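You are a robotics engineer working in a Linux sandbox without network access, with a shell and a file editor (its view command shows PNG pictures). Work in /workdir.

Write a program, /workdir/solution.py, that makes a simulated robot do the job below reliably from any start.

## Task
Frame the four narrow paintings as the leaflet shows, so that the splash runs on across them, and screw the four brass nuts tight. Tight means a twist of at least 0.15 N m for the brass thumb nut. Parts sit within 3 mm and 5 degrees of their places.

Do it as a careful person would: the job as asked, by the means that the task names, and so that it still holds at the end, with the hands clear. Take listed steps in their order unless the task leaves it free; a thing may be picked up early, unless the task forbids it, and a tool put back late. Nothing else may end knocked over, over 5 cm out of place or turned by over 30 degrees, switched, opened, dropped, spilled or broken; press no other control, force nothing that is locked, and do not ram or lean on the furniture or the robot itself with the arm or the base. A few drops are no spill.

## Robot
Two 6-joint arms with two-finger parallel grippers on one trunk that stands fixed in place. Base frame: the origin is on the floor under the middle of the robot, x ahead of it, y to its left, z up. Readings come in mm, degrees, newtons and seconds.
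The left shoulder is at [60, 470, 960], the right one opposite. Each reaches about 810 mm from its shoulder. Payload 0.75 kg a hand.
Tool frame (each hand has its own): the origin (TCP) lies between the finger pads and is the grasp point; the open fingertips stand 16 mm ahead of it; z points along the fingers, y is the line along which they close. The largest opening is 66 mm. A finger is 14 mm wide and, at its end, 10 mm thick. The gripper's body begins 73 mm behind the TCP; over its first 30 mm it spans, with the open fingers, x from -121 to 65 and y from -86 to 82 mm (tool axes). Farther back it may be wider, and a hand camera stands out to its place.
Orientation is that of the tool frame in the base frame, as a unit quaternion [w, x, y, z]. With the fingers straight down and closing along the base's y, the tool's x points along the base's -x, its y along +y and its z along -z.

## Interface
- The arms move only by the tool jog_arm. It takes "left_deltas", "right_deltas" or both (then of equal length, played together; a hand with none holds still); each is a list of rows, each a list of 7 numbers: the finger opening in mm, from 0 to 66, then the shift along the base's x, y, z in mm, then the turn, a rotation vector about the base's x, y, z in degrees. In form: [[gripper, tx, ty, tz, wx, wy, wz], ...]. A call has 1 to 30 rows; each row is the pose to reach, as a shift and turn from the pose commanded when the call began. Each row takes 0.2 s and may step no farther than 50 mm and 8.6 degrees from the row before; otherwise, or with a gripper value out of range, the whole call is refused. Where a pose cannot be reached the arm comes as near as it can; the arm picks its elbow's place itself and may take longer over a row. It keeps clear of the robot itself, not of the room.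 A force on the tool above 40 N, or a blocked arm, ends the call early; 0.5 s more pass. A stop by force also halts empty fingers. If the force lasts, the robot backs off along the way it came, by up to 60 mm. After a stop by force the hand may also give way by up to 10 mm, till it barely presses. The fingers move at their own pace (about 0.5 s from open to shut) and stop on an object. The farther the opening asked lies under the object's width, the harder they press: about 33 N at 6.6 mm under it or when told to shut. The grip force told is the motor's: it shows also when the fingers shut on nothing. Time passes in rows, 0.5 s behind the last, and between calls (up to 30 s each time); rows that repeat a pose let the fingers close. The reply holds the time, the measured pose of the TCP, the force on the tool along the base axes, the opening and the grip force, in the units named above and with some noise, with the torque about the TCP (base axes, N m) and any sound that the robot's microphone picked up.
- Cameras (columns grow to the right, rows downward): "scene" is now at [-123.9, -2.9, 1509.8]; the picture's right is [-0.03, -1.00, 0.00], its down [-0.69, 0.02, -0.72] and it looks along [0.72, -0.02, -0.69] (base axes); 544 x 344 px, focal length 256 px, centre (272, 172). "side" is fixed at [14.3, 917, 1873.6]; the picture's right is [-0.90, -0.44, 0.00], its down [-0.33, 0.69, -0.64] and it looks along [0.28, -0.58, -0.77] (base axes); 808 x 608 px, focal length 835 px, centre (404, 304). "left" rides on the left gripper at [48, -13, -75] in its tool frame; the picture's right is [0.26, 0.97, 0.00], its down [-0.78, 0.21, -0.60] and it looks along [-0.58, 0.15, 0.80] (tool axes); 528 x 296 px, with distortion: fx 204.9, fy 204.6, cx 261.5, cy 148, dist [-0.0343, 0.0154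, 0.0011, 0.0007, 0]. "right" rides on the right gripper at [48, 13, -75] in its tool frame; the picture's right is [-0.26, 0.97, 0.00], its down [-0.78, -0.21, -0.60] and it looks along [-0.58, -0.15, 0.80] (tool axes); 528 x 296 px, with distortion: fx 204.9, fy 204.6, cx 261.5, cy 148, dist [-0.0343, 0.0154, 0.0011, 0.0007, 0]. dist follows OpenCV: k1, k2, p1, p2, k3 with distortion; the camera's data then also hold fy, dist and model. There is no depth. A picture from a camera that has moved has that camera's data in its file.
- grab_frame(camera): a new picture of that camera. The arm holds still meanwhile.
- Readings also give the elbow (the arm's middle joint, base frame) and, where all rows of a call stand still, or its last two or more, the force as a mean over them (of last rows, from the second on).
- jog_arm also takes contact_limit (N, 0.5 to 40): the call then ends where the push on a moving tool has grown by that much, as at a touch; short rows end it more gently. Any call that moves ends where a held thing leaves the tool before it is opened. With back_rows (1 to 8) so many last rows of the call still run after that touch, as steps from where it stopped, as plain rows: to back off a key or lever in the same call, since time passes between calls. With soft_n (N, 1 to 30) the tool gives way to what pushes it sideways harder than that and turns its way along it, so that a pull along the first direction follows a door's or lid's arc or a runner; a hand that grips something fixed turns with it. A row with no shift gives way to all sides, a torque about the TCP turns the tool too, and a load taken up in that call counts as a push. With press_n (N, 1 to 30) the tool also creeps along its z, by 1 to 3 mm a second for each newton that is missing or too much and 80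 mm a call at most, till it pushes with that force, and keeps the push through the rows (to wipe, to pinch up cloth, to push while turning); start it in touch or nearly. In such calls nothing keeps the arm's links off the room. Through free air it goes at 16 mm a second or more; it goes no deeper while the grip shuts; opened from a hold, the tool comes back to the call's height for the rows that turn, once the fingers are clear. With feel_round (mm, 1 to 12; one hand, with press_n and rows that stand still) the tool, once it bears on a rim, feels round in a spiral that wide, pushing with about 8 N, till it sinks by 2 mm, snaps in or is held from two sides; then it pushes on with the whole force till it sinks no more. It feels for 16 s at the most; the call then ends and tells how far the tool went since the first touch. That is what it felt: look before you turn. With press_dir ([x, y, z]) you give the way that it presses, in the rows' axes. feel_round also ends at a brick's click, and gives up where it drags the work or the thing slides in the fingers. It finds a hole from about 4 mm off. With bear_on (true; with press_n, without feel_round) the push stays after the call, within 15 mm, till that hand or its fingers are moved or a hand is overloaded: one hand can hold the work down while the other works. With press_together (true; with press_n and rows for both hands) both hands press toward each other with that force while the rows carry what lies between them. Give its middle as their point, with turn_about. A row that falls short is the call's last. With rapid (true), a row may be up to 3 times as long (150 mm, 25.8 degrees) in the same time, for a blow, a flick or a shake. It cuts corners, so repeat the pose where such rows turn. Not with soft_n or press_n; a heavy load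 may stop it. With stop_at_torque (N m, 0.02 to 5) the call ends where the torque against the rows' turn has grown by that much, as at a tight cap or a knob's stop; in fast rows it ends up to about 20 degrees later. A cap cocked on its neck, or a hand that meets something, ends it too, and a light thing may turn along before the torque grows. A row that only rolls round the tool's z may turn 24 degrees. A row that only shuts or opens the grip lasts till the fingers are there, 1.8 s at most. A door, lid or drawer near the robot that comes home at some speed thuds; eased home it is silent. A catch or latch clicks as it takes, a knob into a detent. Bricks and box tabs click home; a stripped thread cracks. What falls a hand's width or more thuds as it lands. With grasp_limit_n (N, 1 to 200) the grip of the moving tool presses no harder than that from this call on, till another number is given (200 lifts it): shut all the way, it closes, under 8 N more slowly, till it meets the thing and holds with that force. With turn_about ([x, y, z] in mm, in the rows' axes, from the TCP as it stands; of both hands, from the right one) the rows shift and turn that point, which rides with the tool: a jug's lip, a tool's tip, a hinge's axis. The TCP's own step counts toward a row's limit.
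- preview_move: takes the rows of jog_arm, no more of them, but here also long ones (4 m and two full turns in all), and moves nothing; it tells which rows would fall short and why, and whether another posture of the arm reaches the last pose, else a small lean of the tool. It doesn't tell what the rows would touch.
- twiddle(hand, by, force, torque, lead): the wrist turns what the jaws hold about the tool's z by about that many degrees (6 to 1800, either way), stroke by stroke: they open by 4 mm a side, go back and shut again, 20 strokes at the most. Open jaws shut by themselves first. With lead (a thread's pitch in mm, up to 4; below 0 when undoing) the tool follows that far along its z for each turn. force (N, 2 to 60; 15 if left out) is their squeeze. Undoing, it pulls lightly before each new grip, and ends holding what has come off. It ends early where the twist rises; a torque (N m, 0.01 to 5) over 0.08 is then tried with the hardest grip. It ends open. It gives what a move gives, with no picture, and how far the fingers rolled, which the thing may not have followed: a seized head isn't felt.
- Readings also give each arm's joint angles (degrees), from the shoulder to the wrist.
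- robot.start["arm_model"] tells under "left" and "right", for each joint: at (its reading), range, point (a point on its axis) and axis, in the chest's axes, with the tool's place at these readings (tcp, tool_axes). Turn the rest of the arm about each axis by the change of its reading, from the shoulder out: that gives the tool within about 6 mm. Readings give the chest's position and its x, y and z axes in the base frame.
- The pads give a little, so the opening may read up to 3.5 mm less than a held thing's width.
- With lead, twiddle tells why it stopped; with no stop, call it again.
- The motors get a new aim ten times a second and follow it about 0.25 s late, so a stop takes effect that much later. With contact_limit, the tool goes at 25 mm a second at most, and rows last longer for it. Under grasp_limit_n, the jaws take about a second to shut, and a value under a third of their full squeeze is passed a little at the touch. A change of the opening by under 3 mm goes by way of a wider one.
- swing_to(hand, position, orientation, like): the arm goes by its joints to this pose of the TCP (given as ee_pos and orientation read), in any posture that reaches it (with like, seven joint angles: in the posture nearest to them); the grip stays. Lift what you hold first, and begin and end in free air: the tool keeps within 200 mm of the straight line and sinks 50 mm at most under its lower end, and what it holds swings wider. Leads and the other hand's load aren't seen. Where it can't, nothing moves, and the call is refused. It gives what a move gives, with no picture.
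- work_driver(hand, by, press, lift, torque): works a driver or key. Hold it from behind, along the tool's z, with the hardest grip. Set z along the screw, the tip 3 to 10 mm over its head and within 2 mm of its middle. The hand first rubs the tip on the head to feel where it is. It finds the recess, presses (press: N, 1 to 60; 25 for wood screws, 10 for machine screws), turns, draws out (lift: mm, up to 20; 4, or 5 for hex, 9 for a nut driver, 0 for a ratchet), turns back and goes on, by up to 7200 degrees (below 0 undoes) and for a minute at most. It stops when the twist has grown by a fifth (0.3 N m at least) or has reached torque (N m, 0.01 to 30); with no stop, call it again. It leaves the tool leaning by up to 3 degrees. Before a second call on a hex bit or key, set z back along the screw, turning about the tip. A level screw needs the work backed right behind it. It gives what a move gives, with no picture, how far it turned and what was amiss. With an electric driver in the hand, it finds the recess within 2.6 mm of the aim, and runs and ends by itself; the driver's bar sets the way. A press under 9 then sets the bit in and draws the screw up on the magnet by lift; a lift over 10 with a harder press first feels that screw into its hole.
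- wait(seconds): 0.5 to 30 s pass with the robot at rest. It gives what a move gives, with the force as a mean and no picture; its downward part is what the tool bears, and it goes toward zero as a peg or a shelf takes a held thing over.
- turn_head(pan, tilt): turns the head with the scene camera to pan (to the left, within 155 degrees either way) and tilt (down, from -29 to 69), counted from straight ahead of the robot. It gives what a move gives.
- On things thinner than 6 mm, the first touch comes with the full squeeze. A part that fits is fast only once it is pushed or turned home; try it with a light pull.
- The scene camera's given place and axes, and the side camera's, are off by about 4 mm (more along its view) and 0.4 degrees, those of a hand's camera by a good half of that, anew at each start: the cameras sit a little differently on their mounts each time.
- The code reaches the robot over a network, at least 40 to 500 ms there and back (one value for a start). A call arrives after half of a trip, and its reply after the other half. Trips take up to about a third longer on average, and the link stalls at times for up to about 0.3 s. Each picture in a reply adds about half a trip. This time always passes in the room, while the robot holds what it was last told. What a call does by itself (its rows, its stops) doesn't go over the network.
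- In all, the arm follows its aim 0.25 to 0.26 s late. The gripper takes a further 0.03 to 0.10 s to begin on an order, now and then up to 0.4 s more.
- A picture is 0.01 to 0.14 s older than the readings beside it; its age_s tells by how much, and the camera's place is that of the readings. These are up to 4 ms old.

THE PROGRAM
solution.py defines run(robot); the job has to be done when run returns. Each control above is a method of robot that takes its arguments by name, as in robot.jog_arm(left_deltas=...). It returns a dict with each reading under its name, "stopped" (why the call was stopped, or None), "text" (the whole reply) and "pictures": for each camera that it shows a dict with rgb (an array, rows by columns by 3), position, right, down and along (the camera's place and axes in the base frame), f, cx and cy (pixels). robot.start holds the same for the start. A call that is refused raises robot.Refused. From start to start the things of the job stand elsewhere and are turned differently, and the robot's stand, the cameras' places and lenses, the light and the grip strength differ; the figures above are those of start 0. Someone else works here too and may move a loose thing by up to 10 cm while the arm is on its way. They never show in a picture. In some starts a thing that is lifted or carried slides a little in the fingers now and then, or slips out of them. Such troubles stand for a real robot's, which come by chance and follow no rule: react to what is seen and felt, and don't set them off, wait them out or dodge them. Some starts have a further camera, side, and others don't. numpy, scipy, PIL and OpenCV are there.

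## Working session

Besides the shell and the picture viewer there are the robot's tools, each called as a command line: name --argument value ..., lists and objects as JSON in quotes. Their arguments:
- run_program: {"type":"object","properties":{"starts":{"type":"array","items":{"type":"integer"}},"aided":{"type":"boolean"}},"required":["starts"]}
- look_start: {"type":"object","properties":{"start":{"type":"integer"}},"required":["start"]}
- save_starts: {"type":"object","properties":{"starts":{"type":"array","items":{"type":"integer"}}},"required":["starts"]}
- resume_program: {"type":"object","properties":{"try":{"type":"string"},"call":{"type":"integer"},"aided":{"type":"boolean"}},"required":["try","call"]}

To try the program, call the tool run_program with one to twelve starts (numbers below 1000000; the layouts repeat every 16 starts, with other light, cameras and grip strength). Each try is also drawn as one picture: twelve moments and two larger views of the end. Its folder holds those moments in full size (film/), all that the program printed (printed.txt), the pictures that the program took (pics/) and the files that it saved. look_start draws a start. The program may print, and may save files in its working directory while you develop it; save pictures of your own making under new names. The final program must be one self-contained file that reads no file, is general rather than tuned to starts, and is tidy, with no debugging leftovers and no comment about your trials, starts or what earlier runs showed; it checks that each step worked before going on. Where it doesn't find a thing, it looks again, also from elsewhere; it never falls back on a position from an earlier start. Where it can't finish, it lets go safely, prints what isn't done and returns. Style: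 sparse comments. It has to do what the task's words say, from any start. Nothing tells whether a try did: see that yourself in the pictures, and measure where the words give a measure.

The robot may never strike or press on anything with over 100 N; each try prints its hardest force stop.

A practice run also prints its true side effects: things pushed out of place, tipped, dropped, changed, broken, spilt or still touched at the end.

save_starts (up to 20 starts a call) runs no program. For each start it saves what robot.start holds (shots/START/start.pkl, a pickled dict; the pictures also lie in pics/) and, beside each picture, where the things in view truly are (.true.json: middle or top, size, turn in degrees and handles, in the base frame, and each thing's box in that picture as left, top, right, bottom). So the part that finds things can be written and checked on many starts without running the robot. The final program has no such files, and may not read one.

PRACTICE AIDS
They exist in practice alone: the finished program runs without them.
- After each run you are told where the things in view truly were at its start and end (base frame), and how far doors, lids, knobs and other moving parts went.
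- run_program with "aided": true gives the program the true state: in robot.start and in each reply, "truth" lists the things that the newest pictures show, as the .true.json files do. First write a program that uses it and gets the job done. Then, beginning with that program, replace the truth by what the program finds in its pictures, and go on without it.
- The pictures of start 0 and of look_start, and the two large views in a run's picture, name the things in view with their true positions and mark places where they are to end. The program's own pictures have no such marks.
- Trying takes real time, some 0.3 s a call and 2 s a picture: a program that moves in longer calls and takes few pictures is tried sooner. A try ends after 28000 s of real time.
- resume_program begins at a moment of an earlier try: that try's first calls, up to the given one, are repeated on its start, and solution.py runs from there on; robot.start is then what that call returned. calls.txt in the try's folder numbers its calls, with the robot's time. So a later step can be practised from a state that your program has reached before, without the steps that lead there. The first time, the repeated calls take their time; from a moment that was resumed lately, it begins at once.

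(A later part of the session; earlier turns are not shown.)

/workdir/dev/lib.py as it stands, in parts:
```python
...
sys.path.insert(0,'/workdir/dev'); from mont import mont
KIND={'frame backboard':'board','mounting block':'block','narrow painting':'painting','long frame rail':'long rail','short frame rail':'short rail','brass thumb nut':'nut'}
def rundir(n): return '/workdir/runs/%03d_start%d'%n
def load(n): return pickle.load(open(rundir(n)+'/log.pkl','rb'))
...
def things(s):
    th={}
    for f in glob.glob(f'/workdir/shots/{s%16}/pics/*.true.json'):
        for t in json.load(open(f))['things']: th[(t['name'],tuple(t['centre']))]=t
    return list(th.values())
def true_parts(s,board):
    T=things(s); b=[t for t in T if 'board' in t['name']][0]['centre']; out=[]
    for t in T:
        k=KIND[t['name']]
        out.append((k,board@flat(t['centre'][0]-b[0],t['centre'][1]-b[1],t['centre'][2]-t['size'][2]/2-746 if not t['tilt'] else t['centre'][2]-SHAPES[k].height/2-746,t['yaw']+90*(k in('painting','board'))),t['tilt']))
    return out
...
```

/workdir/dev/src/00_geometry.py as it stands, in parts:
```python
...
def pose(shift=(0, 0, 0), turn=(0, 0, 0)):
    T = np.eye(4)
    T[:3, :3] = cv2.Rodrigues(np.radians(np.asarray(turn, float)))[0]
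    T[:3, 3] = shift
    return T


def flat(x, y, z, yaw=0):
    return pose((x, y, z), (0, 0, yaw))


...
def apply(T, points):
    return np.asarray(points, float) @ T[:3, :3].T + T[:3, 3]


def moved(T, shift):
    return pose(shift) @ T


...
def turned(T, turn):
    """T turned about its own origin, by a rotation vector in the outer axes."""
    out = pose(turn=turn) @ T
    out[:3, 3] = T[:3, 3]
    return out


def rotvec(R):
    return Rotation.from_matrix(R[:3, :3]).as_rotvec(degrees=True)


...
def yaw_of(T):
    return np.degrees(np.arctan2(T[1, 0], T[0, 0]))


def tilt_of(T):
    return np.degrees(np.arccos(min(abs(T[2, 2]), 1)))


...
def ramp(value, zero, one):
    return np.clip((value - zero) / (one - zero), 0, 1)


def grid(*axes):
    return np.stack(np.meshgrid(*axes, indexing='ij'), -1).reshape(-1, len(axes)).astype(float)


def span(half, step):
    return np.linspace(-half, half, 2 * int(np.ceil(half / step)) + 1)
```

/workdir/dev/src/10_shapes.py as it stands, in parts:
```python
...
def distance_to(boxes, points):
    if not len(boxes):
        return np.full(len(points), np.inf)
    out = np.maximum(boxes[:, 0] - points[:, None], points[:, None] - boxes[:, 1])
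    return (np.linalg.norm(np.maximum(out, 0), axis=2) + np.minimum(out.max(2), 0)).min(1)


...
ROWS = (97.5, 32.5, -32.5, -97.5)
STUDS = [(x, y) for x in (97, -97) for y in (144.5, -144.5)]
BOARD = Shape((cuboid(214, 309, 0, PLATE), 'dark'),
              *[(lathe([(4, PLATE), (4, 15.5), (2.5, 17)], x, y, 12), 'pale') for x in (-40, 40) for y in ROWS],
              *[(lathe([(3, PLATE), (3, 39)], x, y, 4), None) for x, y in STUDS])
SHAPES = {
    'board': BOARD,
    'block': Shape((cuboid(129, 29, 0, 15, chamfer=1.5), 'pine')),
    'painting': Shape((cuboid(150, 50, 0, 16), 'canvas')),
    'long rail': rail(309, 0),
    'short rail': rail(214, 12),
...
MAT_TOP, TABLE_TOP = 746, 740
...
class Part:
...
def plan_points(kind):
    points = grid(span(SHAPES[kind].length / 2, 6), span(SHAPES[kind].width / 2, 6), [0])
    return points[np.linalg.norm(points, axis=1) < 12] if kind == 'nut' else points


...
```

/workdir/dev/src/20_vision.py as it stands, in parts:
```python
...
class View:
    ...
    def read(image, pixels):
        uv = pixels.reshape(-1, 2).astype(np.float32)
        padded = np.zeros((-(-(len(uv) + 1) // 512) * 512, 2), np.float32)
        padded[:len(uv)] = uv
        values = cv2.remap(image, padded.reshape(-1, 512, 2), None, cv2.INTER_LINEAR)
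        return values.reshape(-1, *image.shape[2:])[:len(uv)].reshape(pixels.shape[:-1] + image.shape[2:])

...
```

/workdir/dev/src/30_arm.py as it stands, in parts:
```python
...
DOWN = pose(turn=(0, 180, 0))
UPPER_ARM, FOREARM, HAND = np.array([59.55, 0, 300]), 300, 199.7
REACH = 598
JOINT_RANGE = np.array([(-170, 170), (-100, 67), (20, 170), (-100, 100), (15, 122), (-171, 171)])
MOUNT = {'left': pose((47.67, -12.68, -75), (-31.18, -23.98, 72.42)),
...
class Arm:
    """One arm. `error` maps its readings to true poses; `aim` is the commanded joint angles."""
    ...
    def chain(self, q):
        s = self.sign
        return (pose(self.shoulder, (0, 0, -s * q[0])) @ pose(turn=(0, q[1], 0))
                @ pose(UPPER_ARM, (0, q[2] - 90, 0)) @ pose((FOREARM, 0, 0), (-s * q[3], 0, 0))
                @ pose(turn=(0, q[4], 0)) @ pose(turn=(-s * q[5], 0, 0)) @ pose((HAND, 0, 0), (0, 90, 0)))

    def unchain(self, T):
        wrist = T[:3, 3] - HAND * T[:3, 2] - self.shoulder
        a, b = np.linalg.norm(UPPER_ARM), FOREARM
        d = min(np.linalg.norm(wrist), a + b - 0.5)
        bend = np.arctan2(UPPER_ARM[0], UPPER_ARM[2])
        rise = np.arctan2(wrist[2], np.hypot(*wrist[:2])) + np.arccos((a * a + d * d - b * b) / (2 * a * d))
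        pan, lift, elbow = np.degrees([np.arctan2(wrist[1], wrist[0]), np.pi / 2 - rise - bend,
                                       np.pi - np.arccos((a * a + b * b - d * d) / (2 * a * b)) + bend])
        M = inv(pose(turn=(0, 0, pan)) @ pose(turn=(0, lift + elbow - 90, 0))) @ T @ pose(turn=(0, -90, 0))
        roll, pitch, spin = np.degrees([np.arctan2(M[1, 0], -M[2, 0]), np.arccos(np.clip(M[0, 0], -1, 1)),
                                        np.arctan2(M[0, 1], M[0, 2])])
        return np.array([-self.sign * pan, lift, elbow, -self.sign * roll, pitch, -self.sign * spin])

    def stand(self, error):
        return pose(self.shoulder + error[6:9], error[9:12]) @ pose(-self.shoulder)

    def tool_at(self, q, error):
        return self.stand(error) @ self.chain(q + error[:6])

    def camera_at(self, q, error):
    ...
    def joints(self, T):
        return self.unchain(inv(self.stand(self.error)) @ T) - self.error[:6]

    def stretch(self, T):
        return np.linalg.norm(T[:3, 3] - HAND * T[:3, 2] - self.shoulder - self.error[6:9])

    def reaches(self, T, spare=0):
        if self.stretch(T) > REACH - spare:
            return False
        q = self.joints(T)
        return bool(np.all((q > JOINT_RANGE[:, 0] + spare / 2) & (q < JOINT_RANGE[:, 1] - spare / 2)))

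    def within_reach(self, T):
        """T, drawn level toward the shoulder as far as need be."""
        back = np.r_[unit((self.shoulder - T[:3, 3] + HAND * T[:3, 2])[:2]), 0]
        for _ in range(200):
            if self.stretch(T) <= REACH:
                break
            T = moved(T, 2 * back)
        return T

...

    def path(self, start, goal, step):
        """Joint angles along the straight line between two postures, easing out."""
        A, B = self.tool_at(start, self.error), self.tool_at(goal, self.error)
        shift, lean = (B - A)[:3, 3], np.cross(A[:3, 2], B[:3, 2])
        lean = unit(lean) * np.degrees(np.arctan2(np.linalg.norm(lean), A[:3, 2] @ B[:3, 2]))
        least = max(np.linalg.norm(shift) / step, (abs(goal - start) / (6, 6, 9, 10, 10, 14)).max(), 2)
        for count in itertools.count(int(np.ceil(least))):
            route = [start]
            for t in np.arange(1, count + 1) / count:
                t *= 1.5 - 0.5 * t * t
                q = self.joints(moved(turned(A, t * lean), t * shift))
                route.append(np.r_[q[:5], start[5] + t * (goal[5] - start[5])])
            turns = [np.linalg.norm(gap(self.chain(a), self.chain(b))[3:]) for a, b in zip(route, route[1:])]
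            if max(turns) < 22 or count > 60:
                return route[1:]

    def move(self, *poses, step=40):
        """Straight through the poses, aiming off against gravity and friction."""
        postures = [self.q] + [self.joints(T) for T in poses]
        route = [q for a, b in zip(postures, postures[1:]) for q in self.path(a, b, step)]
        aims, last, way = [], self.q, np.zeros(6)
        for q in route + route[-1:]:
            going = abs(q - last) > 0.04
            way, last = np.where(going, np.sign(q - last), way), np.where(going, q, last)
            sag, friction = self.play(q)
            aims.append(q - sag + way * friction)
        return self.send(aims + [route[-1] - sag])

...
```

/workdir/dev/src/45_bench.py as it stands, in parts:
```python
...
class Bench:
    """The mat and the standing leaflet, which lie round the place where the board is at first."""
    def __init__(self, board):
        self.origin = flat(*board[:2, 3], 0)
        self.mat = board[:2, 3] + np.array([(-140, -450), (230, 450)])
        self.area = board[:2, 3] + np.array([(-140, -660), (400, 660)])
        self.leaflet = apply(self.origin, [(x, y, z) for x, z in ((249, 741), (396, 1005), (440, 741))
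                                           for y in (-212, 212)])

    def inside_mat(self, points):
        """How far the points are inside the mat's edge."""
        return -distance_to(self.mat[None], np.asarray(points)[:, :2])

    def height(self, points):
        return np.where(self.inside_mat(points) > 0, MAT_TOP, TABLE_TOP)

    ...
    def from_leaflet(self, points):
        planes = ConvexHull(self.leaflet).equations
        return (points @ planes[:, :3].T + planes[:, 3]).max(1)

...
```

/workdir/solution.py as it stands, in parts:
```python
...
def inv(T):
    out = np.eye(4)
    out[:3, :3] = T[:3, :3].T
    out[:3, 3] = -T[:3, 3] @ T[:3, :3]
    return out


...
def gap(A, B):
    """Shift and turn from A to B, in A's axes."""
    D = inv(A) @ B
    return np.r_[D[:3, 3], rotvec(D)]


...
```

View /workdir/pics/m.png

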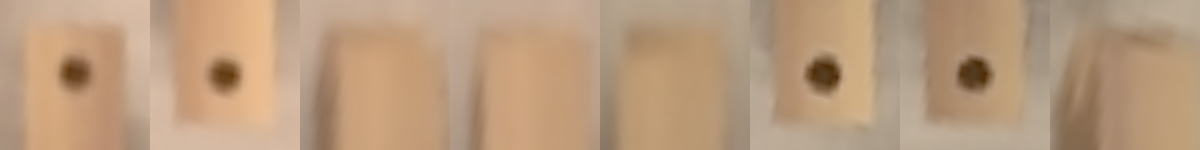

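```bash
cd /workdir && cat > dev/src/50_plan.py <<'E'
# ---------------------------------------------------------------- planning

# How deep the fingertips go, where along the part they may hold it, and by how much they may roll.
DEPTH = {'block': 11, 'painting': 9, 'long rail': 12, 'short rail': 12, 'nut': 13}
OFFSETS = {'block': (25, 0, -15), 'painting': (32, 15, -10), 'long rail': (0, 30, 60, -30),
           'short rail': (0, 30, 55, -25), 'nut': (0,)}
ROLLS = {'block': 12, 'painting': 8, 'long rail': 15, 'short rail': 15, 'nut': 12}
TURNS = {'block': (0, 180), 'painting': (0,), 'long rail': (0, 180), 'short rail': (0, 180),
         'nut': range(0, 360, 15)}
PITCHES = (0, 10, 20, 28, 35, -10, -20)


@functools.cache
def grasps(kind):
    """Poses of the tool in the part's frame, and their costs; the first is plumb."""
    tools, costs = [], []
    for yaw, offset, pitch in itertools.product((0, 180) if kind == 'painting' else (0,), OFFSETS[kind], PITCHES):
        tip = SHAPES[kind].height - DEPTH[kind] + 5 * abs(np.sin(np.radians(pitch)))
        middle = 0 if kind == 'nut' and not pitch else 3.6
        tools.append(flat(0, 0, tip, yaw) @ DOWN @ pose((offset, 0, 0), (0, -pitch, 0)) @ pose((-middle, 0, -15.7)))
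        costs.append((pitch / 20) ** 2 + abs(offset - OFFSETS[kind][0]) / 30)
    return np.array(tools), np.array(costs)


def rolled(kind, roll):
    """The pose in which a part ends, in its own frame, when rolled fingers shut on it."""
    middle = SHAPES[kind].height - DEPTH[kind] / 2
    rise = SHAPES[kind].width / 2 * abs(np.sin(np.radians(roll)))
    return pose((0, 0, middle + rise), (roll, 0, 0)) @ pose((0, 0, -middle))


def hand_points(opening):
    """Points on the fingers and on the gripper's body, in the tool's frame."""
    fingers = [(3.6 + a * (5 + 0.23 * d), side * (opening / 2 + b * max(8, 1 + 0.41 * d)), 15.7 - d)
               for d in (0, 8, 18, 30, 45, 60) for a in (-1, 1) for b in (0, 1) for side in (-1, 1)]
    body = [(x, side * y, -73) for x, y in ((-121, 25), (-35, 86), (35, 86), (65, 25), (75, 0)) for side in (-1, 1)]
    return np.array(fingers + body)


@dataclass
class Move:
    """One part to be carried: the grasp, and the part's poses as it is taken and as it is left."""
    part: Part
    arm: Arm
    grasp: np.ndarray
    turn: float
    roll: float
    goal: np.ndarray
    cost: float
    final: bool = False

    @property
    def taking(self):
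        """The tool's pose on the part where that lies now."""
        T = self.part.pose if self.part.kind != 'nut' else flat(*self.part.pose[:3, 3])
        return T @ flat(0, 0, 0, self.turn) @ rolled(self.part.kind, self.roll) @ self.grasp


class Planner:
    """Finds the way of one part to its seat: directly, or by a place where it is taken anew."""

    def __init__(self, arms, bench, board, part, others):
        self.arms, self.bench, self.board, self.part, self.kind = arms, bench, board, part, part.kind
        self.others = [(BOARD, board)] + [(other.shape, other.pose) for other in others]

    def room(self, tools, opening):
        """The least distance of the hand from anything else, for each of the tool poses."""
        points = np.einsum('nij,pj->npi', tools[:, :3, :3], hand_points(opening)) + tools[:, None, :3, 3]
        points = points.reshape(-1, 3)
        room = np.minimum(points[:, 2] - self.bench.height(points) + 3, self.bench.from_leaflet(points) - 15)
        for shape, T in self.others:
            near = np.linalg.norm(points - T[:3, 3], axis=1) < np.hypot(shape.length, shape.width) / 2 + 40
            room[near] = np.minimum(room[near], distance_to(shape.boxes, apply(inv(T), points[near])))
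        return room.reshape(len(tools), -1).min(1)

    def efforts(self, arm, T, taking):
        """For each grasp the least cost of having the part at T, and the turn and roll for that."""
        tools, _ = grasps(self.kind)
        rolls = ROLLS[self.kind] * np.array([0, 0.5, -0.5, 1, -1] if taking else [0])
        ways = np.array(list(itertools.product(TURNS[self.kind], rolls)))
        T = flat(*T[:3, 3]) if self.kind == 'nut' else T
        poses = np.array([T @ flat(0, 0, 0, turn) @ rolled(self.kind, roll) @ tools for turn, roll in ways])
        stretch = np.linalg.norm(poses[..., :3, 3] - HAND * poses[..., :3, 2] - arm.shoulder - arm.error[6:9], axis=2)
        costs = np.where(stretch < REACH - 2, ramp(stretch, 560, REACH) * 2 + abs(ways[:, 1:]) / 3, np.inf)
        able = np.isfinite(costs)
        if able.any():
            room = self.room(poses[able], SHAPES[self.kind].width + (8 if taking else 4))
            costs[able] += np.where(room > 0.5, 2 * ramp(room, 6, 0), np.inf)
        for index in zip(*np.nonzero(np.isfinite(costs))):
            q = arm.joints(poses[index])
            costs[index] += (q[5] / 170) ** 2 if np.all(abs(q - JOINT_RANGE.T) * (q - JOINT_RANGE.T) * [[1], [-1]] > 25) else np.inf
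        return costs.min(0), ways[costs.argmin(0)]

    def carry(self, arm, start, goal, final):
        """The cheapest move from the start's efforts to the goal, or None."""
        tools, costs = grasps(self.kind)
        (taking, ways), (leaving, turns) = start, self.efforts(arm, goal, False)
        costs = costs + taking + leaving
        best = 0 if final and self.kind == 'nut' else costs.argmin()
        if np.isfinite(costs[best]):
            goal = flat(*goal[:3, 3]) if self.kind == 'nut' else goal
            return Move(self.part, arm, tools[best], *ways[best], goal @ flat(0, 0, 0, turns[best, 0]), costs[best], final)

    def direct(self, start, seat):
        moves = [self.carry(arm, self.efforts(arm, start, True), seat, True) for arm in self.arms]
        return min(filter(None, moves), key=lambda move: move.cost, default=None)

    def resting(self, T):
        """T at the height at which the part would lie firmly there, or None."""
        plan = plan_points(self.kind)
        points = apply(T, plan)
        ground, inside = self.bench.height(points), self.bench.inside_mat(points)
        near, under = np.where(inside > -5, MAT_TOP, ground) * 1.0, np.where(inside > 4, ground, TABLE_TOP) * 1.0
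        for shape, X in self.others:
            for box in shape.boxes:
                outside = distance_to(box[None, :, :2], apply(inv(X), points)[:, :2])
                near[outside < 8] = np.maximum(near[outside < 8], X[2, 3] + box[1, 2])
                under[outside < -2] = np.maximum(under[outside < -2], X[2, 3] + box[1, 2])
        bearing = plan[under > near.max() - 1.5, :2] / (SHAPES[self.kind].length, SHAPES[self.kind].width)
        if all((bearing * corner > 0.2).all(1).any() for corner in itertools.product((-1, 1), repeat=2)):
            return flat(*T[:2, 3], near.max(), yaw_of(T))

    def stages(self):
        """Places on the board that both arms reach, the nearest first."""
        yaws = {'nut': [0], 'painting': [0, 90, 180, 270]}.get(self.kind, [0, 90])
        places = [self.board @ flat(x, y, 0, yaw) for x, y, yaw in grid(span(75, 15), span(130, 6.5), yaws)]
        return sorted(places, key=lambda T: max(np.linalg.norm((T[:3, 3] - arm.shoulder)[:2]) for arm in self.arms))

    def by_stage(self, seat, places):
        starts = [(arm, self.efforts(arm, self.part.pose, True)) for arm in self.arms]
        starts = [(arm, start) for arm, start in starts if np.isfinite(start[0]).any()]
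        found = []
        for T in itertools.islice(filter(lambda T: T is not None, map(self.resting, places)), 40 * bool(starts)):
            moves = [move for arm, start in starts if (move := self.carry(arm, start, T, False))]
            onward = moves and self.direct(T, seat)
            if onward:
                found.append(min(moves, key=lambda move: move.cost))
                found[-1].cost += onward.cost + 8
            if len(found) == 6:
                break
        return min(found, key=lambda move: move.cost, default=None)

    def plan(self, seat):
        return self.direct(self.part.pose, seat) or self.by_stage(seat, self.stages())


E
cat > dev/t_plan.py <<'E'
exec(open('/workdir/dev/lib.py').read())
import time
from multiprocessing import Pool
class R: start=pickle.load(open('/workdir/shots/0/start.pkl','rb'))
def desc(m):
    G=m.grasp; tip=apply(G,[(3.6,0,15.7)])[0]
    return '%s%s p%d o%d r%d c%.0f'%(m.arm.side[0].upper(),'' if m.final else '>(%d,%d,%d,%d)'%(*m.goal[:3,3],yaw_of(m.goal)),round(tilt_of(G))*np.sign(-G[2,0] or 1),abs(tip[0]),m.roll,m.cost)
def one(s):
    b=[t for t in things(s) if 'board' in t['name']][0]['centre']; board=flat(b[0],b[1],746)
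    parts=[Part(k,T) for k,T,t in true_parts(s,board) if k!='board']
    if len(parts)<16: parts.append(Part('nut',flat(400,b[1]+600,740)))
    arms=[Arm(R,x) for x in('left','right')]; bench=Bench(board); out=[]; t0=time.time()
    shift={8:(-8,30,0),12:(-8,30,0),11:(-8,-22,0),13:(-12,-26,0)}.get(s,(0,0,0)); board=moved(board,shift)
    seats=[('block',flat(0,y,6)) for y in ROWS]+[('painting',flat(0,y,14)) for y in ROWS[::-1]]+[('long rail',flat(x,0,6,90)) for x in(-97,97)]+[('short rail',flat(0,y,6)) for y in(144.5,-144.5)]+[('nut',flat(x,y,36)) for x,y in STUDS]
    for n,(k,seat) in enumerate(seats):
        line=[]
        for _ in range(3):
            c=[p for p in parts if p.kind==k and p.state!='placed']
            if k=='painting': c=c[:1]
            if any(p.state=='staged' for p in c): c=[p for p in c if p.state=='staged']
            P=[Planner(arms,bench,board,p,[o for o in parts if o is not p]) for p in c]
            ms=[m for p in P if (m:=p.direct(p.part.pose,board@seat))] or [m for p in P[:2] if (m:=p.plan(board@seat))]
            if not ms: line.append('NONE'); c[0].state='placed'; c[0].pose=board@seat; break
            m=min(ms,key=lambda m:m.cost); line.append(desc(m)); m.part.pose=m.goal; m.part.state='placed' if m.final else 'staged'
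            if m.final: break
        if 'NONE' in line or len(line)>1 or m.cost>6 or m.roll: out.append(k[:2]+str(n)+' '+' + '.join(line))
    return '%d (%.0fs): '%(s,time.time()-t0)+' | '.join(out)
if __name__=='__main__':
    for l in Pool(8).map(one,[int(a) for a in sys.argv[1:]] or range(16)): print(l)
E
nproc; OMP_NUM_THREADS=1 python dev/t_plan.py
```

```text
2
0 (149s): bl0 R>(328,0,752,90) p0 o25 r0 c10 + L p0 o25 r0 c1 | bl1 R>(328,0,752,90) p0 o25 r0 c10 + L p0 o25 r0 c1 | lo9 L p20 o60 r15 c10 | sh10 R>(343,0,776,90) p0 o0 r0 c9 + L p0 o0 r0 c1 | nu13 L>(343,0,776,-59) p0 o3 r0 c11 + R p0 o3 r0 c2 | nu15 L>(343,0,776,-59) p0 o3 r0 c10 + R p0 o3 r0 c1
1 (139s): bl0 R>(328,1,752,90) p0 o25 r0 c10 + L p0 o25 r0 c1 | pa4 L>(358,1,767,90) p0 o32 r0 c8 + R p0 o32 r0 c0 | lo8 R p35 o60 r0 c8 | lo9 NONE | sh10 R>(343,1,776,90) p0 o0 r0 c9 + L p0 o0 r0 c1 | nu13 L>(343,-5,776,-90) p10 o0 r0 c10 + R p0 o3 r0 c1 | nu15 L>(343,-5,776,-90) p10 o0 r0 c10 + R p0 o3 r0 c1
2 (142s): bl0 R>(328,1,752,90) p0 o25 r0 c10 + L p0 o25 r0 c1 | pa4 L>(358,1,767,-90) p0 o32 r0 c9 + R p0 o32 r0 c1 | lo8 R p35 o60 r0 c8 | lo9 NONE | sh10 R>(343,1,776,90) p0 o0 r0 c9 + L p0 o0 r0 c1 | nu13 L>(343,-5,776,-90) p10 o0 r0 c10 + R p0 o3 r0 c1 | nu15 L>(343,-5,776,-59) p0 o3 r0 c10 + R p0 o3 r0 c1
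3 (134s): pa4 L>(358,-3,767,90) p0 o32 r0 c8 + R p0 o32 r0 c0 | pa5 L>(358,-3,767,-90) p0 o32 r0 c9 + R p0 o32 r0 c1 | lo9 R p20 o60 r-15 c10 | sh10 R>(343,-3,776,90) p0 o0 r0 c9 + L p0 o0 r0 c1 | nu13 L>(343,10,776,-90) p10 o0 r0 c10 + R p0 o3 r0 c1 | nu15 L>(343,10,776,-90) p10 o0 r0 c10 + R p0 o3 r0 c1
4 (134s): bl0 R>(328,1,752,90) p0 o25 r0 c11 + L p0 o25 r0 c1 | pa4 L>(358,1,767,90) p0 o32 r0 c8 + R p0 o32 r0 c0 | lo8 R p35 o60 r0 c8 | lo9 NONE | sh10 R>(343,1,776,90) p0 o0 r0 c9 + L p0 o0 r0 c1 | nu13 L>(343,-5,776,-90) p10 o0 r0 c10 + R p0 o3 r0 c1 | nu15 L>(343,-5,776,-90) p10 o0 r0 c11 + R p0 o3 r0 c1
5 (141s): bl0 R>(328,1,752,90) p0 o25 r0 c10 + L p0 o25 r0 c1 | pa4 L>(358,1,767,90) p0 o32 r0 c9 + R p0 o32 r0 c0 | lo8 R p35 o60 r0 c8 | lo9 NONE | sh10 R>(343,1,776,90) p0 o0 r0 c9 + L p0 o0 r0 c1 | nu13 L>(343,-5,776,-90) p10 o0 r0 c10 + R p0 o3 r0 c1 | nu15 L>(343,-5,776,-90) p10 o0 r0 c10 + R p0 o3 r0 c1
6 (144s): bl0 R>(328,1,752,90) p0 o25 r0 c10 + L p0 o25 r0 c1 | pa4 L>(358,1,767,90) p0 o32 r0 c8 + R p0 o32 r0 c0 | lo8 R p35 o60 r0 c8 | lo9 NONE | sh10 R>(343,1,776,90) p0 o0 r0 c9 + L p0 o0 r0 c1 | nu13 L>(343,-5,776,-90) p10 o0 r0 c10 + R p0 o3 r0 c1 | nu15 L>(343,-5,776,-90) p10 o0 r0 c10 + R p0 o3 r0 c1
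7 (81s): pa4 L>(358,-3,767,90) p0 o32 r0 c8 + R p0 o32 r0 c0 | pa5 L>(358,-3,767,-90) p0 o32 r0 c9 + R p0 o32 r0 c1 | lo9 R p20 o60 r-15 c10 | sh10 R>(343,-3,776,90) p0 o0 r0 c9 + L p0 o0 r0 c1 | nu13 L>(343,10,776,-90) p20 o0 r0 c11 + R p0 o3 r0 c1 | nu15 NONE
8 (292s): pa4 L>(350,-3,767,90) p0 o32 r0 c8 + R p0 o32 r0 c0 | pa5 L>(350,-3,767,-90) p0 o32 r0 c9 + R p0 o32 r0 c1 | pa6 NONE | lo9 R p20 o30 r-7 c7 | nu12 NONE | nu13 L>(335,9,776,-59) p0 o3 r0 c10 + R p0 o3 r0 c1 | nu15 L>(335,9,776,-59) p0 o3 r0 c10 + R p0 o3 r0 c1
9 (156s): bl0 R>(328,1,752,90) p0 o25 r0 c10 + L p0 o25 r0 c1 | pa4 L>(358,1,767,90) p0 o32 r0 c8 + R p0 o32 r0 c0 | lo8 R p35 o60 r0 c8 | lo9 NONE | sh10 R>(343,1,776,90) p0 o0 r0 c9 + L p0 o0 r0 c1 | nu13 L>(343,-5,776,-90) p10 o0 r0 c10 + R p0 o3 r0 c1 | nu15 L>(343,-5,776,-90) p10 o0 r0 c10 + R p0 o3 r0 c1
10 (155s): bl0 R>(328,1,752,90) p0 o25 r0 c10 + L p0 o25 r0 c1 | pa4 L>(358,-5,767,-90) p20 o32 r0 c11 + R p0 o32 r0 c1 | lo8 R p35 o60 r0 c8 | lo9 NONE | sh10 R>(343,1,776,90) p0 o0 r0 c9 + L p0 o0 r0 c1 | nu13 L>(343,-5,776,-59) p0 o3 r0 c10 + R p0 o3 r0 c1 | nu15 L>(343,-5,776,-90) p10 o0 r0 c10 + R p0 o3 r0 c1
11 (133s): bl1 L p35 o25 r12 c9 | lo9 L p20 o60 r7 c8 | sh10 R>(335,1,776,90) p0 o0 r0 c9 + L p0 o0 r0 c1 | nu13 L>(335,8,776,-59) p0 o3 r0 c12 + R p0 o3 r0 c3 | nu15 L>(335,8,776,-90) p20 o0 r0 c12 + R p0 o3 r0 c1
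12 (251s): pa4 L>(350,-3,767,-90) p0 o32 r0 c9 + R p0 o32 r0 c1 | pa5 L>(350,-3,767,-90) p0 o32 r0 c9 + R p0 o32 r0 c1 | pa6 L p20 o10 r-8 c8 | lo9 R p20 o30 r-7 c7 | sh10 R p20 o55 r15 c11 | nu12 NONE | nu13 L>(335,-10,776,-90) p10 o0 r0 c10 + R p0 o3 r0 c1 | nu15 L>(335,9,776,-59) p0 o3 r0 c10 + R p0 o3 r0 c1
13 (228s): bl0 R>(366,0,752,90) p0 o25 r0 c11 + L p0 o25 r0 c1 | bl1 R>(366,0,752,90) p0 o25 r0 c10 + L p0 o25 r0 c1 | pa4 L>(396,0,767,90) p0 o32 r0 c8 + R p0 o32 r0 c0 | pa6 L p0 o32 r8 c6 | lo8 L p20 o60 r15 c10 | lo9 NONE | sh10 R>(381,12,776,90) p10 o0 r0 c10 + L p0 o0 r0 c2 | nu13 NONE | nu15 L>(381,-13,776,-59) p10 o0 r0 c10 + R p0 o3 r0 c1
14 (152s): bl0 R>(328,1,752,90) p0 o25 r0 c10 + L p0 o25 r0 c1 | pa4 L>(358,1,767,90) p0 o32 r0 c8 + R p0 o32 r0 c0 | lo8 R p35 o60 r0 c8 | lo9 NONE | sh10 R>(343,1,776,90) p0 o0 r0 c9 + L p0 o0 r0 c1 | nu13 L>(343,-5,776,-59) p0 o3 r0 c10 + R p0 o3 r0 c1 | nu15 L>(343,-5,776,-90) p10 o0 r0 c10 + R p0 o3 r0 c1
15 (152s): bl0 R>(328,0,752,90) p0 o25 r0 c10 + L p0 o25 r0 c1 | bl1 R>(328,0,752,90) p0 o25 r0 c10 + L p0 o25 r0 c1 | pa4 NONE | lo9 L p20 o60 r15 c10 | sh10 R>(343,0,776,90) p0 o0 r0 c9 + L p0 o0 r0 c1 | nu13 L>(343,0,776,-59) p0 o3 r0 c11 + R p0 o3 r0 c2 | nu15 L>(343,0,776,-59) p0 o3 r0 c10 + R p0 o3 r0 c1
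```

```bash
cd /workdir && cat > /tmp/d.py <<'E'
exec(open('/workdir/dev/lib.py').read())
class R: start=pickle.load(open('/workdir/shots/0/start.pkl','rb'))
arms=[Arm(R,x) for x in('left','right')]
def show(kind,board,T,arm,g,turn,roll,op):
    P=Planner(arms,Bench(board),board,Part(kind,T),[])
    X=T@flat(0,0,0,turn)@rolled(kind,roll)@grasps(kind)[0][g]
    print(kind,g,turn,roll,'stretch %.0f'%arm.stretch(X),arm.joints(X),P.room(X[None],op))
b=flat(403,-5,746)
for g in (16,17,18):
    show('long rail',b,flat(602,-5,746,-90),arms[1],g,180,15,28);show('long rail',b,flat(602,-5,746,-90),arms[1],g,180,-15,28)
    show('long rail',b,flat(500,-5,752,-90),arms[1],g,180,0,28)
b=flat(395,-75,746)
show('nut',b,b@flat(97,144.5,36),arms[0],0,0,0,25)
E
python /tmp/d.py
```

```text
long rail 16 180 15 stretch 681 [ 29.42  76.54  15.88  24.67  90.31 -58.38] [-25.62]
long rail 16 180 -15 stretch 594 [ 34.31  67.49  34.18  10.18  55.31 -62.45] [12.1]
long rail 16 180 0 stretch 553 [ 37.26  53.92  59.49  19.24  55.71 -62.13] [12.]
long rail 17 180 15 stretch 666 [ 27.47  77.47  15.88  31.53  86.36 -60.75] [-27.66]
long rail 17 180 -15 stretch 581 [ 31.9   63.66  44.06  22.29  47.1  -73.49] [12.1]
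long rail 17 180 0 stretch 537 [ 34.91  51.58  66.58  30.57  49.19 -72.79] [12.]
long rail 18 180 15 stretch 653 [ 25.84  78.57  15.88  37.81  83.08 -63.3 ] [-29.71]
long rail 18 180 -15 stretch 573 [ 29.8   62.35  49.27  34.88  43.32 -85.43] [10.65]
long rail 18 180 0 stretch 524 [ 32.88  50.58  71.45  42.3   45.7  -84.16] [12.]
nut 0 0 0 stretch 590 [42.83 62.04 37.11 -0.   80.86 42.83] [9.5]
```

```bash
cd /workdir && python - <<'E'
import pickle
s=pickle.load(open('shots/0/start.pkl','rb'))
for j in s['arm_model']['left']['joints'] if 'joints' in s['arm_model']['left'] else s['arm_model']['left']: print(j)
E
grep -l "out of reach" runs/*/notes.txt | head; grep -h STOP runs/0{09,10}*/notes.txt | cut -c1-260 | head -5; python - <<'E'
import pickle,glob,numpy as np
for f in sorted(glob.glob('/workdir/runs/010*/log.pkl')):
    L=pickle.load(open(f,'rb')); m=max(L['moves'],key=lambda m:m['want'][1]); print(np.round(m['want'],1),np.round(m['q'],1))
E
```

```text
at
range
point
axis
slides
tcp
tool_axes
[13.3 61.8 37.8 -1.7 80.9 72.6] [13.2 61.3 38.2 -1.7 80.6 72.2]
[53.3 43.2 56.5  1.7 81.9 56.3] [53.3 43.  56.4  1.9 82.  56.3]
[ 32.4  66.5  29.6  -0.5  83.6 -29.1] [ 32.4  68.2  25.6  -0.6  86.1 -29. ]
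[ 35.5  66.2  29.9   3.9  85.7 -19.1] [ 35.4  66.2  29.8   4.   85.8 -19.2]
[ 37.   65.4  30.3  -1.2  86.  -55.2] [ 36.9  65.3  30.6  -1.3  85.8 -55.4]
[ 25.4  66.2  30.3  -0.8  81.6 -44.9] [ 25.4  66.4  30.5  -1.1  81.3 -44.8]
```

```bash
cd /workdir && python - <<'E'
import pickle
s=pickle.load(open('shots/0/start.pkl','rb'))
print(s['arm_model']['left']['range'],s['arm_model']['left']['at'])
E
grep -n -i "range\|limit" dev/kin.py | head
```

```text
[[-175.0, 175.0], [-104.0, 70.0], [0.0, 0.0], [2.0, 178.0], [-175.0, 175.0], [-105.0, 126.0], [-175.0, 175.0]] [40.2, 6.16, 0.0, 80.02, 0.04, 94.58, 40.07]
```

```bash
cd /workdir && python - <<'E'
import re
p='dev/src/30_arm.py'; s=open(p).read()
s=s.replace("JOINT_RANGE = np.array([(-170, 170), (-100, 67), (20, 170), (-100, 100), (15, 122), (-171, 171)])",
"JOINT_RANGE = np.array([(-170, -100, 15, -100, 15, -172), (170, 69.5, 172, 100, 124, 172)])")
a=s.index("    def stretch(self, T):"); b=s.index("    def within_reach")
s=s[:a]+'''    def stretch(self, T):
        """How far the wrist is from the shoulder; it counts more where the upper arm gets no lower."""
        wrist = T[..., :3, 3] - HAND * T[..., :3, 2] - self.shoulder - self.error[6:9]
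        radius, height = np.hypot(wrist[..., 0], wrist[..., 1]), wrist[..., 2]
        return np.maximum(np.hypot(radius, height), np.hypot(np.maximum(radius - 300, 0), height - 58) + 298)

    def reaches(self, T, spare=0):
        if self.stretch(T) > REACH - spare:
            return False
        q = self.joints(T)
        spare = spare * np.array([1, 0, 1, 1, 1, 1])
        return bool(np.all((q > JOINT_RANGE[0] + spare) & (q < JOINT_RANGE[1] - spare)))

'''+s[b:]
a=s.index("    def path(self"); b=s.index("    def move(self")
s=s[:a]+'''    def path(self, start, goal, step):
        """Joint angles along the straight line between two postures, turning about the vertical."""
        A, B = self.tool_at(start, self.error), self.tool_at(goal, self.error)
        yaw = self.sign * (goal - start) @ (-1, 0, 0, 0, 0, 1)
        yaw += rotvec(pose(turn=(0, 0, -yaw)) @ B @ inv(A))[2]
        shift, lean = (B - A)[:3, 3], rotvec(pose(turn=(0, 0, -yaw)) @ B @ inv(A))
        least = max(np.linalg.norm(shift) / step, (abs(goal - start) / (6, 6, 9, 10, 10, 14)).max(), 2)
        for count in itertools.count(int(np.ceil(least))):
            route = [start]
            for t in np.arange(1, count) / count:
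                t *= 1.5 - 0.5 * t * t
                q = self.joints(self.within_reach(moved(turned(turned(A, t * lean), (0, 0, t * yaw)), t * shift)))
                q[5] += 360 * np.round((route[-1][5] - q[5]) / 360)
                route.append(np.clip(q, *JOINT_RANGE))
            route.append(goal)
            turns = [np.linalg.norm(gap(self.chain(a), self.chain(b))[3:]) for a, b in zip(route, route[1:])]
            if max(turns) < 22 or count > 60:
                return route[1:]

'''+s[b:]
open(p,'w').write(s)
p='dev/src/50_plan.py'; s=open(p).read()
s=s.replace("        stretch = np.linalg.norm(poses[..., :3, 3] - HAND * poses[..., :3, 2] - arm.shoulder - arm.error[6:9], axis=2)\n","        stretch = arm.stretch(poses)\n")
a=s.index("        for index in zip(*np.nonzero"); b=s.index("        return costs.min(0)")
s=s[:a]+'''        for grasp, column in enumerate(costs.T):
            for way in np.argsort(column)[:np.isfinite(column).sum()]:
                if column[way] >= column.min() + 0.7:
                    column[way] = np.inf
                elif arm.reaches(poses[way, grasp], 2):
                    column[way] += (arm.joints(poses[way, grasp])[5] / 200) ** 2
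                else:
                    column[way] = np.inf
'''+s[b:]
open(p,'w').write(s)
E
cat > /tmp/d.py <<'E'
exec(open('/workdir/dev/lib.py').read())
class R: start=pickle.load(open('/workdir/shots/0/start.pkl','rb'))
for side in('left','right'):
    a=Arm(R,side); q=a.q.copy(); y0=yaw_of(a.chain(q))
    for j in(0,5):
        d=np.zeros(6); d[j]=10; print(side,j,(yaw_of(a.chain(q+d))-y0+180)%360-180, a.sign*d@(-1,0,0,0,0,1))
E
python /tmp/d.py
```

```text
left 0 -10.000000000000028 -10.0
left 5 10.0000111428335 10.0
right 0 10.000000000000028 10.0
right 5 -9.999238781490703 -10.0
```

```bash
cd /workdir && python - <<'E'
p='dev/src/30_arm.py'; s=open(p).read()
a=s.index("    def unchain(self"); b=s.index("    def stand(self")
s=s[:a]+'''    def unchain(self, T):
        x, y, z, tcp = np.moveaxis(T[..., :3, :], (-1, -2), (0, 1))
        wrist = ((tcp - HAND * z).T - self.shoulder).T
        a, b = np.linalg.norm(UPPER_ARM), FOREARM
        d = np.minimum(np.linalg.norm(wrist, axis=0), a + b - 0.5)
        bend = np.arctan2(UPPER_ARM[0], UPPER_ARM[2])
        pan = np.arctan2(wrist[1], wrist[0])
        rise = np.arctan2(wrist[2], np.hypot(*wrist[:2])) + np.arccos((a * a + d * d - b * b) / (2 * a * d))
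        elbow = np.pi - np.arccos((a * a + b * b - d * d) / (2 * a * b)) + bend
        dip = elbow - rise - bend
        ahead = np.array([np.cos(pan) * np.cos(dip), np.sin(pan) * np.cos(dip), -np.sin(dip)])
        beside = np.array([-np.sin(pan), np.cos(pan), 0 * pan])
        roll = np.arctan2((beside * z).sum(0), -(np.cross(ahead, beside, axis=0) * z).sum(0))
        pitch = np.arccos(np.clip((ahead * z).sum(0), -1, 1))
        spin = np.arctan2((ahead * y).sum(0), -(ahead * x).sum(0))
        s = self.sign
        return np.degrees(np.stack([-s * pan, np.pi / 2 - rise - bend, elbow, -s * roll, pitch, -s * spin], -1))

'''+s[b:]
a=s.index("    def reaches(self"); b=s.index("    def within_reach")
s=s[:a]+'''    def reaches(self, T):
        q = self.joints(T)
        return (self.stretch(T) <= REACH) & ((q > JOINT_RANGE[0]) & (q < JOINT_RANGE[1])).all(-1)

'''+s[b:]
s=s.replace("(-170, -100, 15, -100, 15, -172), (170, 69.5, 172, 100, 124, 172)","(-170, -100, 15, -100, 15, -170), (170, 69.5, 172, 100, 122, 170)")
open(p,'w').write(s)
p='dev/src/50_plan.py'; s=open(p).read()
a=s.index("        stretch = arm.stretch(poses)"); b=s.index("        return costs.min(0)")
s=s[:a]+'''        costs = 2 * ramp(arm.stretch(poses), 560, REACH) + (arm.joints(poses)[..., 5] / 170) ** 2 + abs(ways[:, 1:]) / 3
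        able = arm.reaches(poses) & (arm.stretch(poses) < REACH - 2)
        costs[~able] = np.inf
        if able.any():
            room = self.room(poses[able], SHAPES[self.kind].width + (8 if taking else 4))
            costs[able] += np.where(room > 0.5, 2 * ramp(room, 6, 0), np.inf)
'''+s[b:]
s=s.replace("self.bench.from_leaflet(points) - 15)","self.bench.from_leaflet(points) - 15)")
open(p,'w').write(s)
p='dev/src/45_bench.py'; s=open(p).read()
s=s.replace('''        self.leaflet = apply(self.origin, [(x, y, z) for x, z in ((249, 741), (396, 1005), (440, 741))
                                           for y in (-212, 212)])
''','''        leaflet = [(x, y, z) for x, z in ((249, 741), (396, 1005), (440, 741)) for y in (-212, 212)]
        self.leaflet = ConvexHull(apply(self.origin, leaflet)).equations
''').replace('''        planes = ConvexHull(self.leaflet).equations
        return (points @ planes[:, :3].T + planes[:, 3]).max(1)''','''        return (points @ self.leaflet[:, :3].T + self.leaflet[:, 3]).max(1)''')
open(p,'w').write(s)
E
cat > /tmp/d.py <<'E'
exec(open('/workdir/dev/lib.py').read())
class R: start=pickle.load(open('/workdir/shots/0/start.pkl','rb'))
for side in('left','right'):
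    a=Arm(R,side); Q=np.random.uniform((-60,0,30,-80,20,-170),(60,60,150,80,120,170),(6,5,6))
    T=np.array([[a.chain(q) for q in r] for r in Q]); print(abs(a.unchain(T)-Q).max(),abs(a.unchain(T[1,2])-Q[1,2]).max(),a.reaches(T[0,0]))
E
python /tmp/d.py; sed -i 's/Pool(8)/Pool(2)/' dev/t_plan.py; time OMP_NUM_THREADS=1 python dev/t_plan.py 1 7 8 11 13 15
```

```text
2.1316282072803006e-13 1.4210854715202004e-14 True
1.1368683772161603e-13 3.907985046680551e-14 True
1 (16s): bl0 R>(328,1,752,90) p0 o25 r0 c10 + L p0 o25 r0 c1 | pa4 L>(358,1,767,90) p0 o32 r0 c8 + R p0 o32 r0 c0 | lo8 R p28 o59 r0 c7 | lo9 R p28 o59 r-15 c12 | sh10 R>(343,1,776,90) p0 o0 r0 c9 + L p0 o0 r0 c1 | nu13 L>(343,-5,776,-90) p10 o0 r0 c10 + R p0 o3 r0 c1 | nu15 L>(343,-5,776,-90) p10 o0 r0 c10 + R p0 o3 r0 c1
7 (7s): pa4 L>(358,-3,767,90) p0 o32 r0 c8 + R p0 o32 r0 c0 | pa5 L p35 o32 r0 c6 | lo9 R p20 o60 r-7 c9 | sh10 R p28 o55 r7 c11 | nu13 L>(343,10,776,-90) p20 o0 r0 c11 + R p0 o3 r0 c1 | nu15 NONE
8 (15s): pa4 L>(350,-3,767,90) p0 o32 r0 c8 + R p0 o32 r0 c0 | pa6 L>(380,-10,767,180) p0 o32 r-8 c14 + R p0 o32 r0 c1 | lo9 R p20 o30 r-7 c7 | nu13 L>(335,9,776,-59) p0 o3 r0 c10 + R p0 o3 r0 c1 | nu15 L>(335,-10,776,-90) p20 o0 r0 c11 + R p0 o3 r0 c1
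11 (11s): lo9 L p20 o30 r7 c8 | sh10 R>(335,1,776,90) p0 o0 r0 c9 + L p0 o0 r0 c1 | nu13 L>(335,8,776,-59) p0 o3 r0 c12 + R p0 o3 r0 c3 | nu15 L p0 o3 r6 c7
13 (15s): bl0 L p35 o25 r-12 c11 | pa4 L>(396,0,767,90) p0 o32 r0 c8 + R p0 o32 r0 c0 | pa6 L p0 o32 r4 c5 | lo8 L p28 o59 r7 c10 | lo9 NONE | sh10 R>(381,12,776,90) p10 o0 r0 c10 + L p0 o0 r0 c2 | nu13 L>(381,-13,776,-59) p10 o0 r0 c12 + R p0 o3 r0 c3 | nu15 L>(381,-13,776,-59) p20 o0 r0 c11 + R p0 o3 r0 c1
15 (16s): bl0 L p35 o25 r6 c8 | pa4 L>(358,-13,767,90) p20 o32 r-8 c14 + R p0 o32 r0 c0 | lo9 L p28 o59 r7 c10 | sh10 R>(343,0,776,90) p0 o0 r0 c9 + L p0 o0 r0 c1 | nu13 L>(343,0,776,-59) p0 o3 r0 c11 + R p0 o3 r0 c2 | nu15 L>(343,0,776,-59) p0 o3 r0 c10 + R p0 o3 r0 c1
real	0m43.605s
user	1m14.764s
sys	0m5.404s
```

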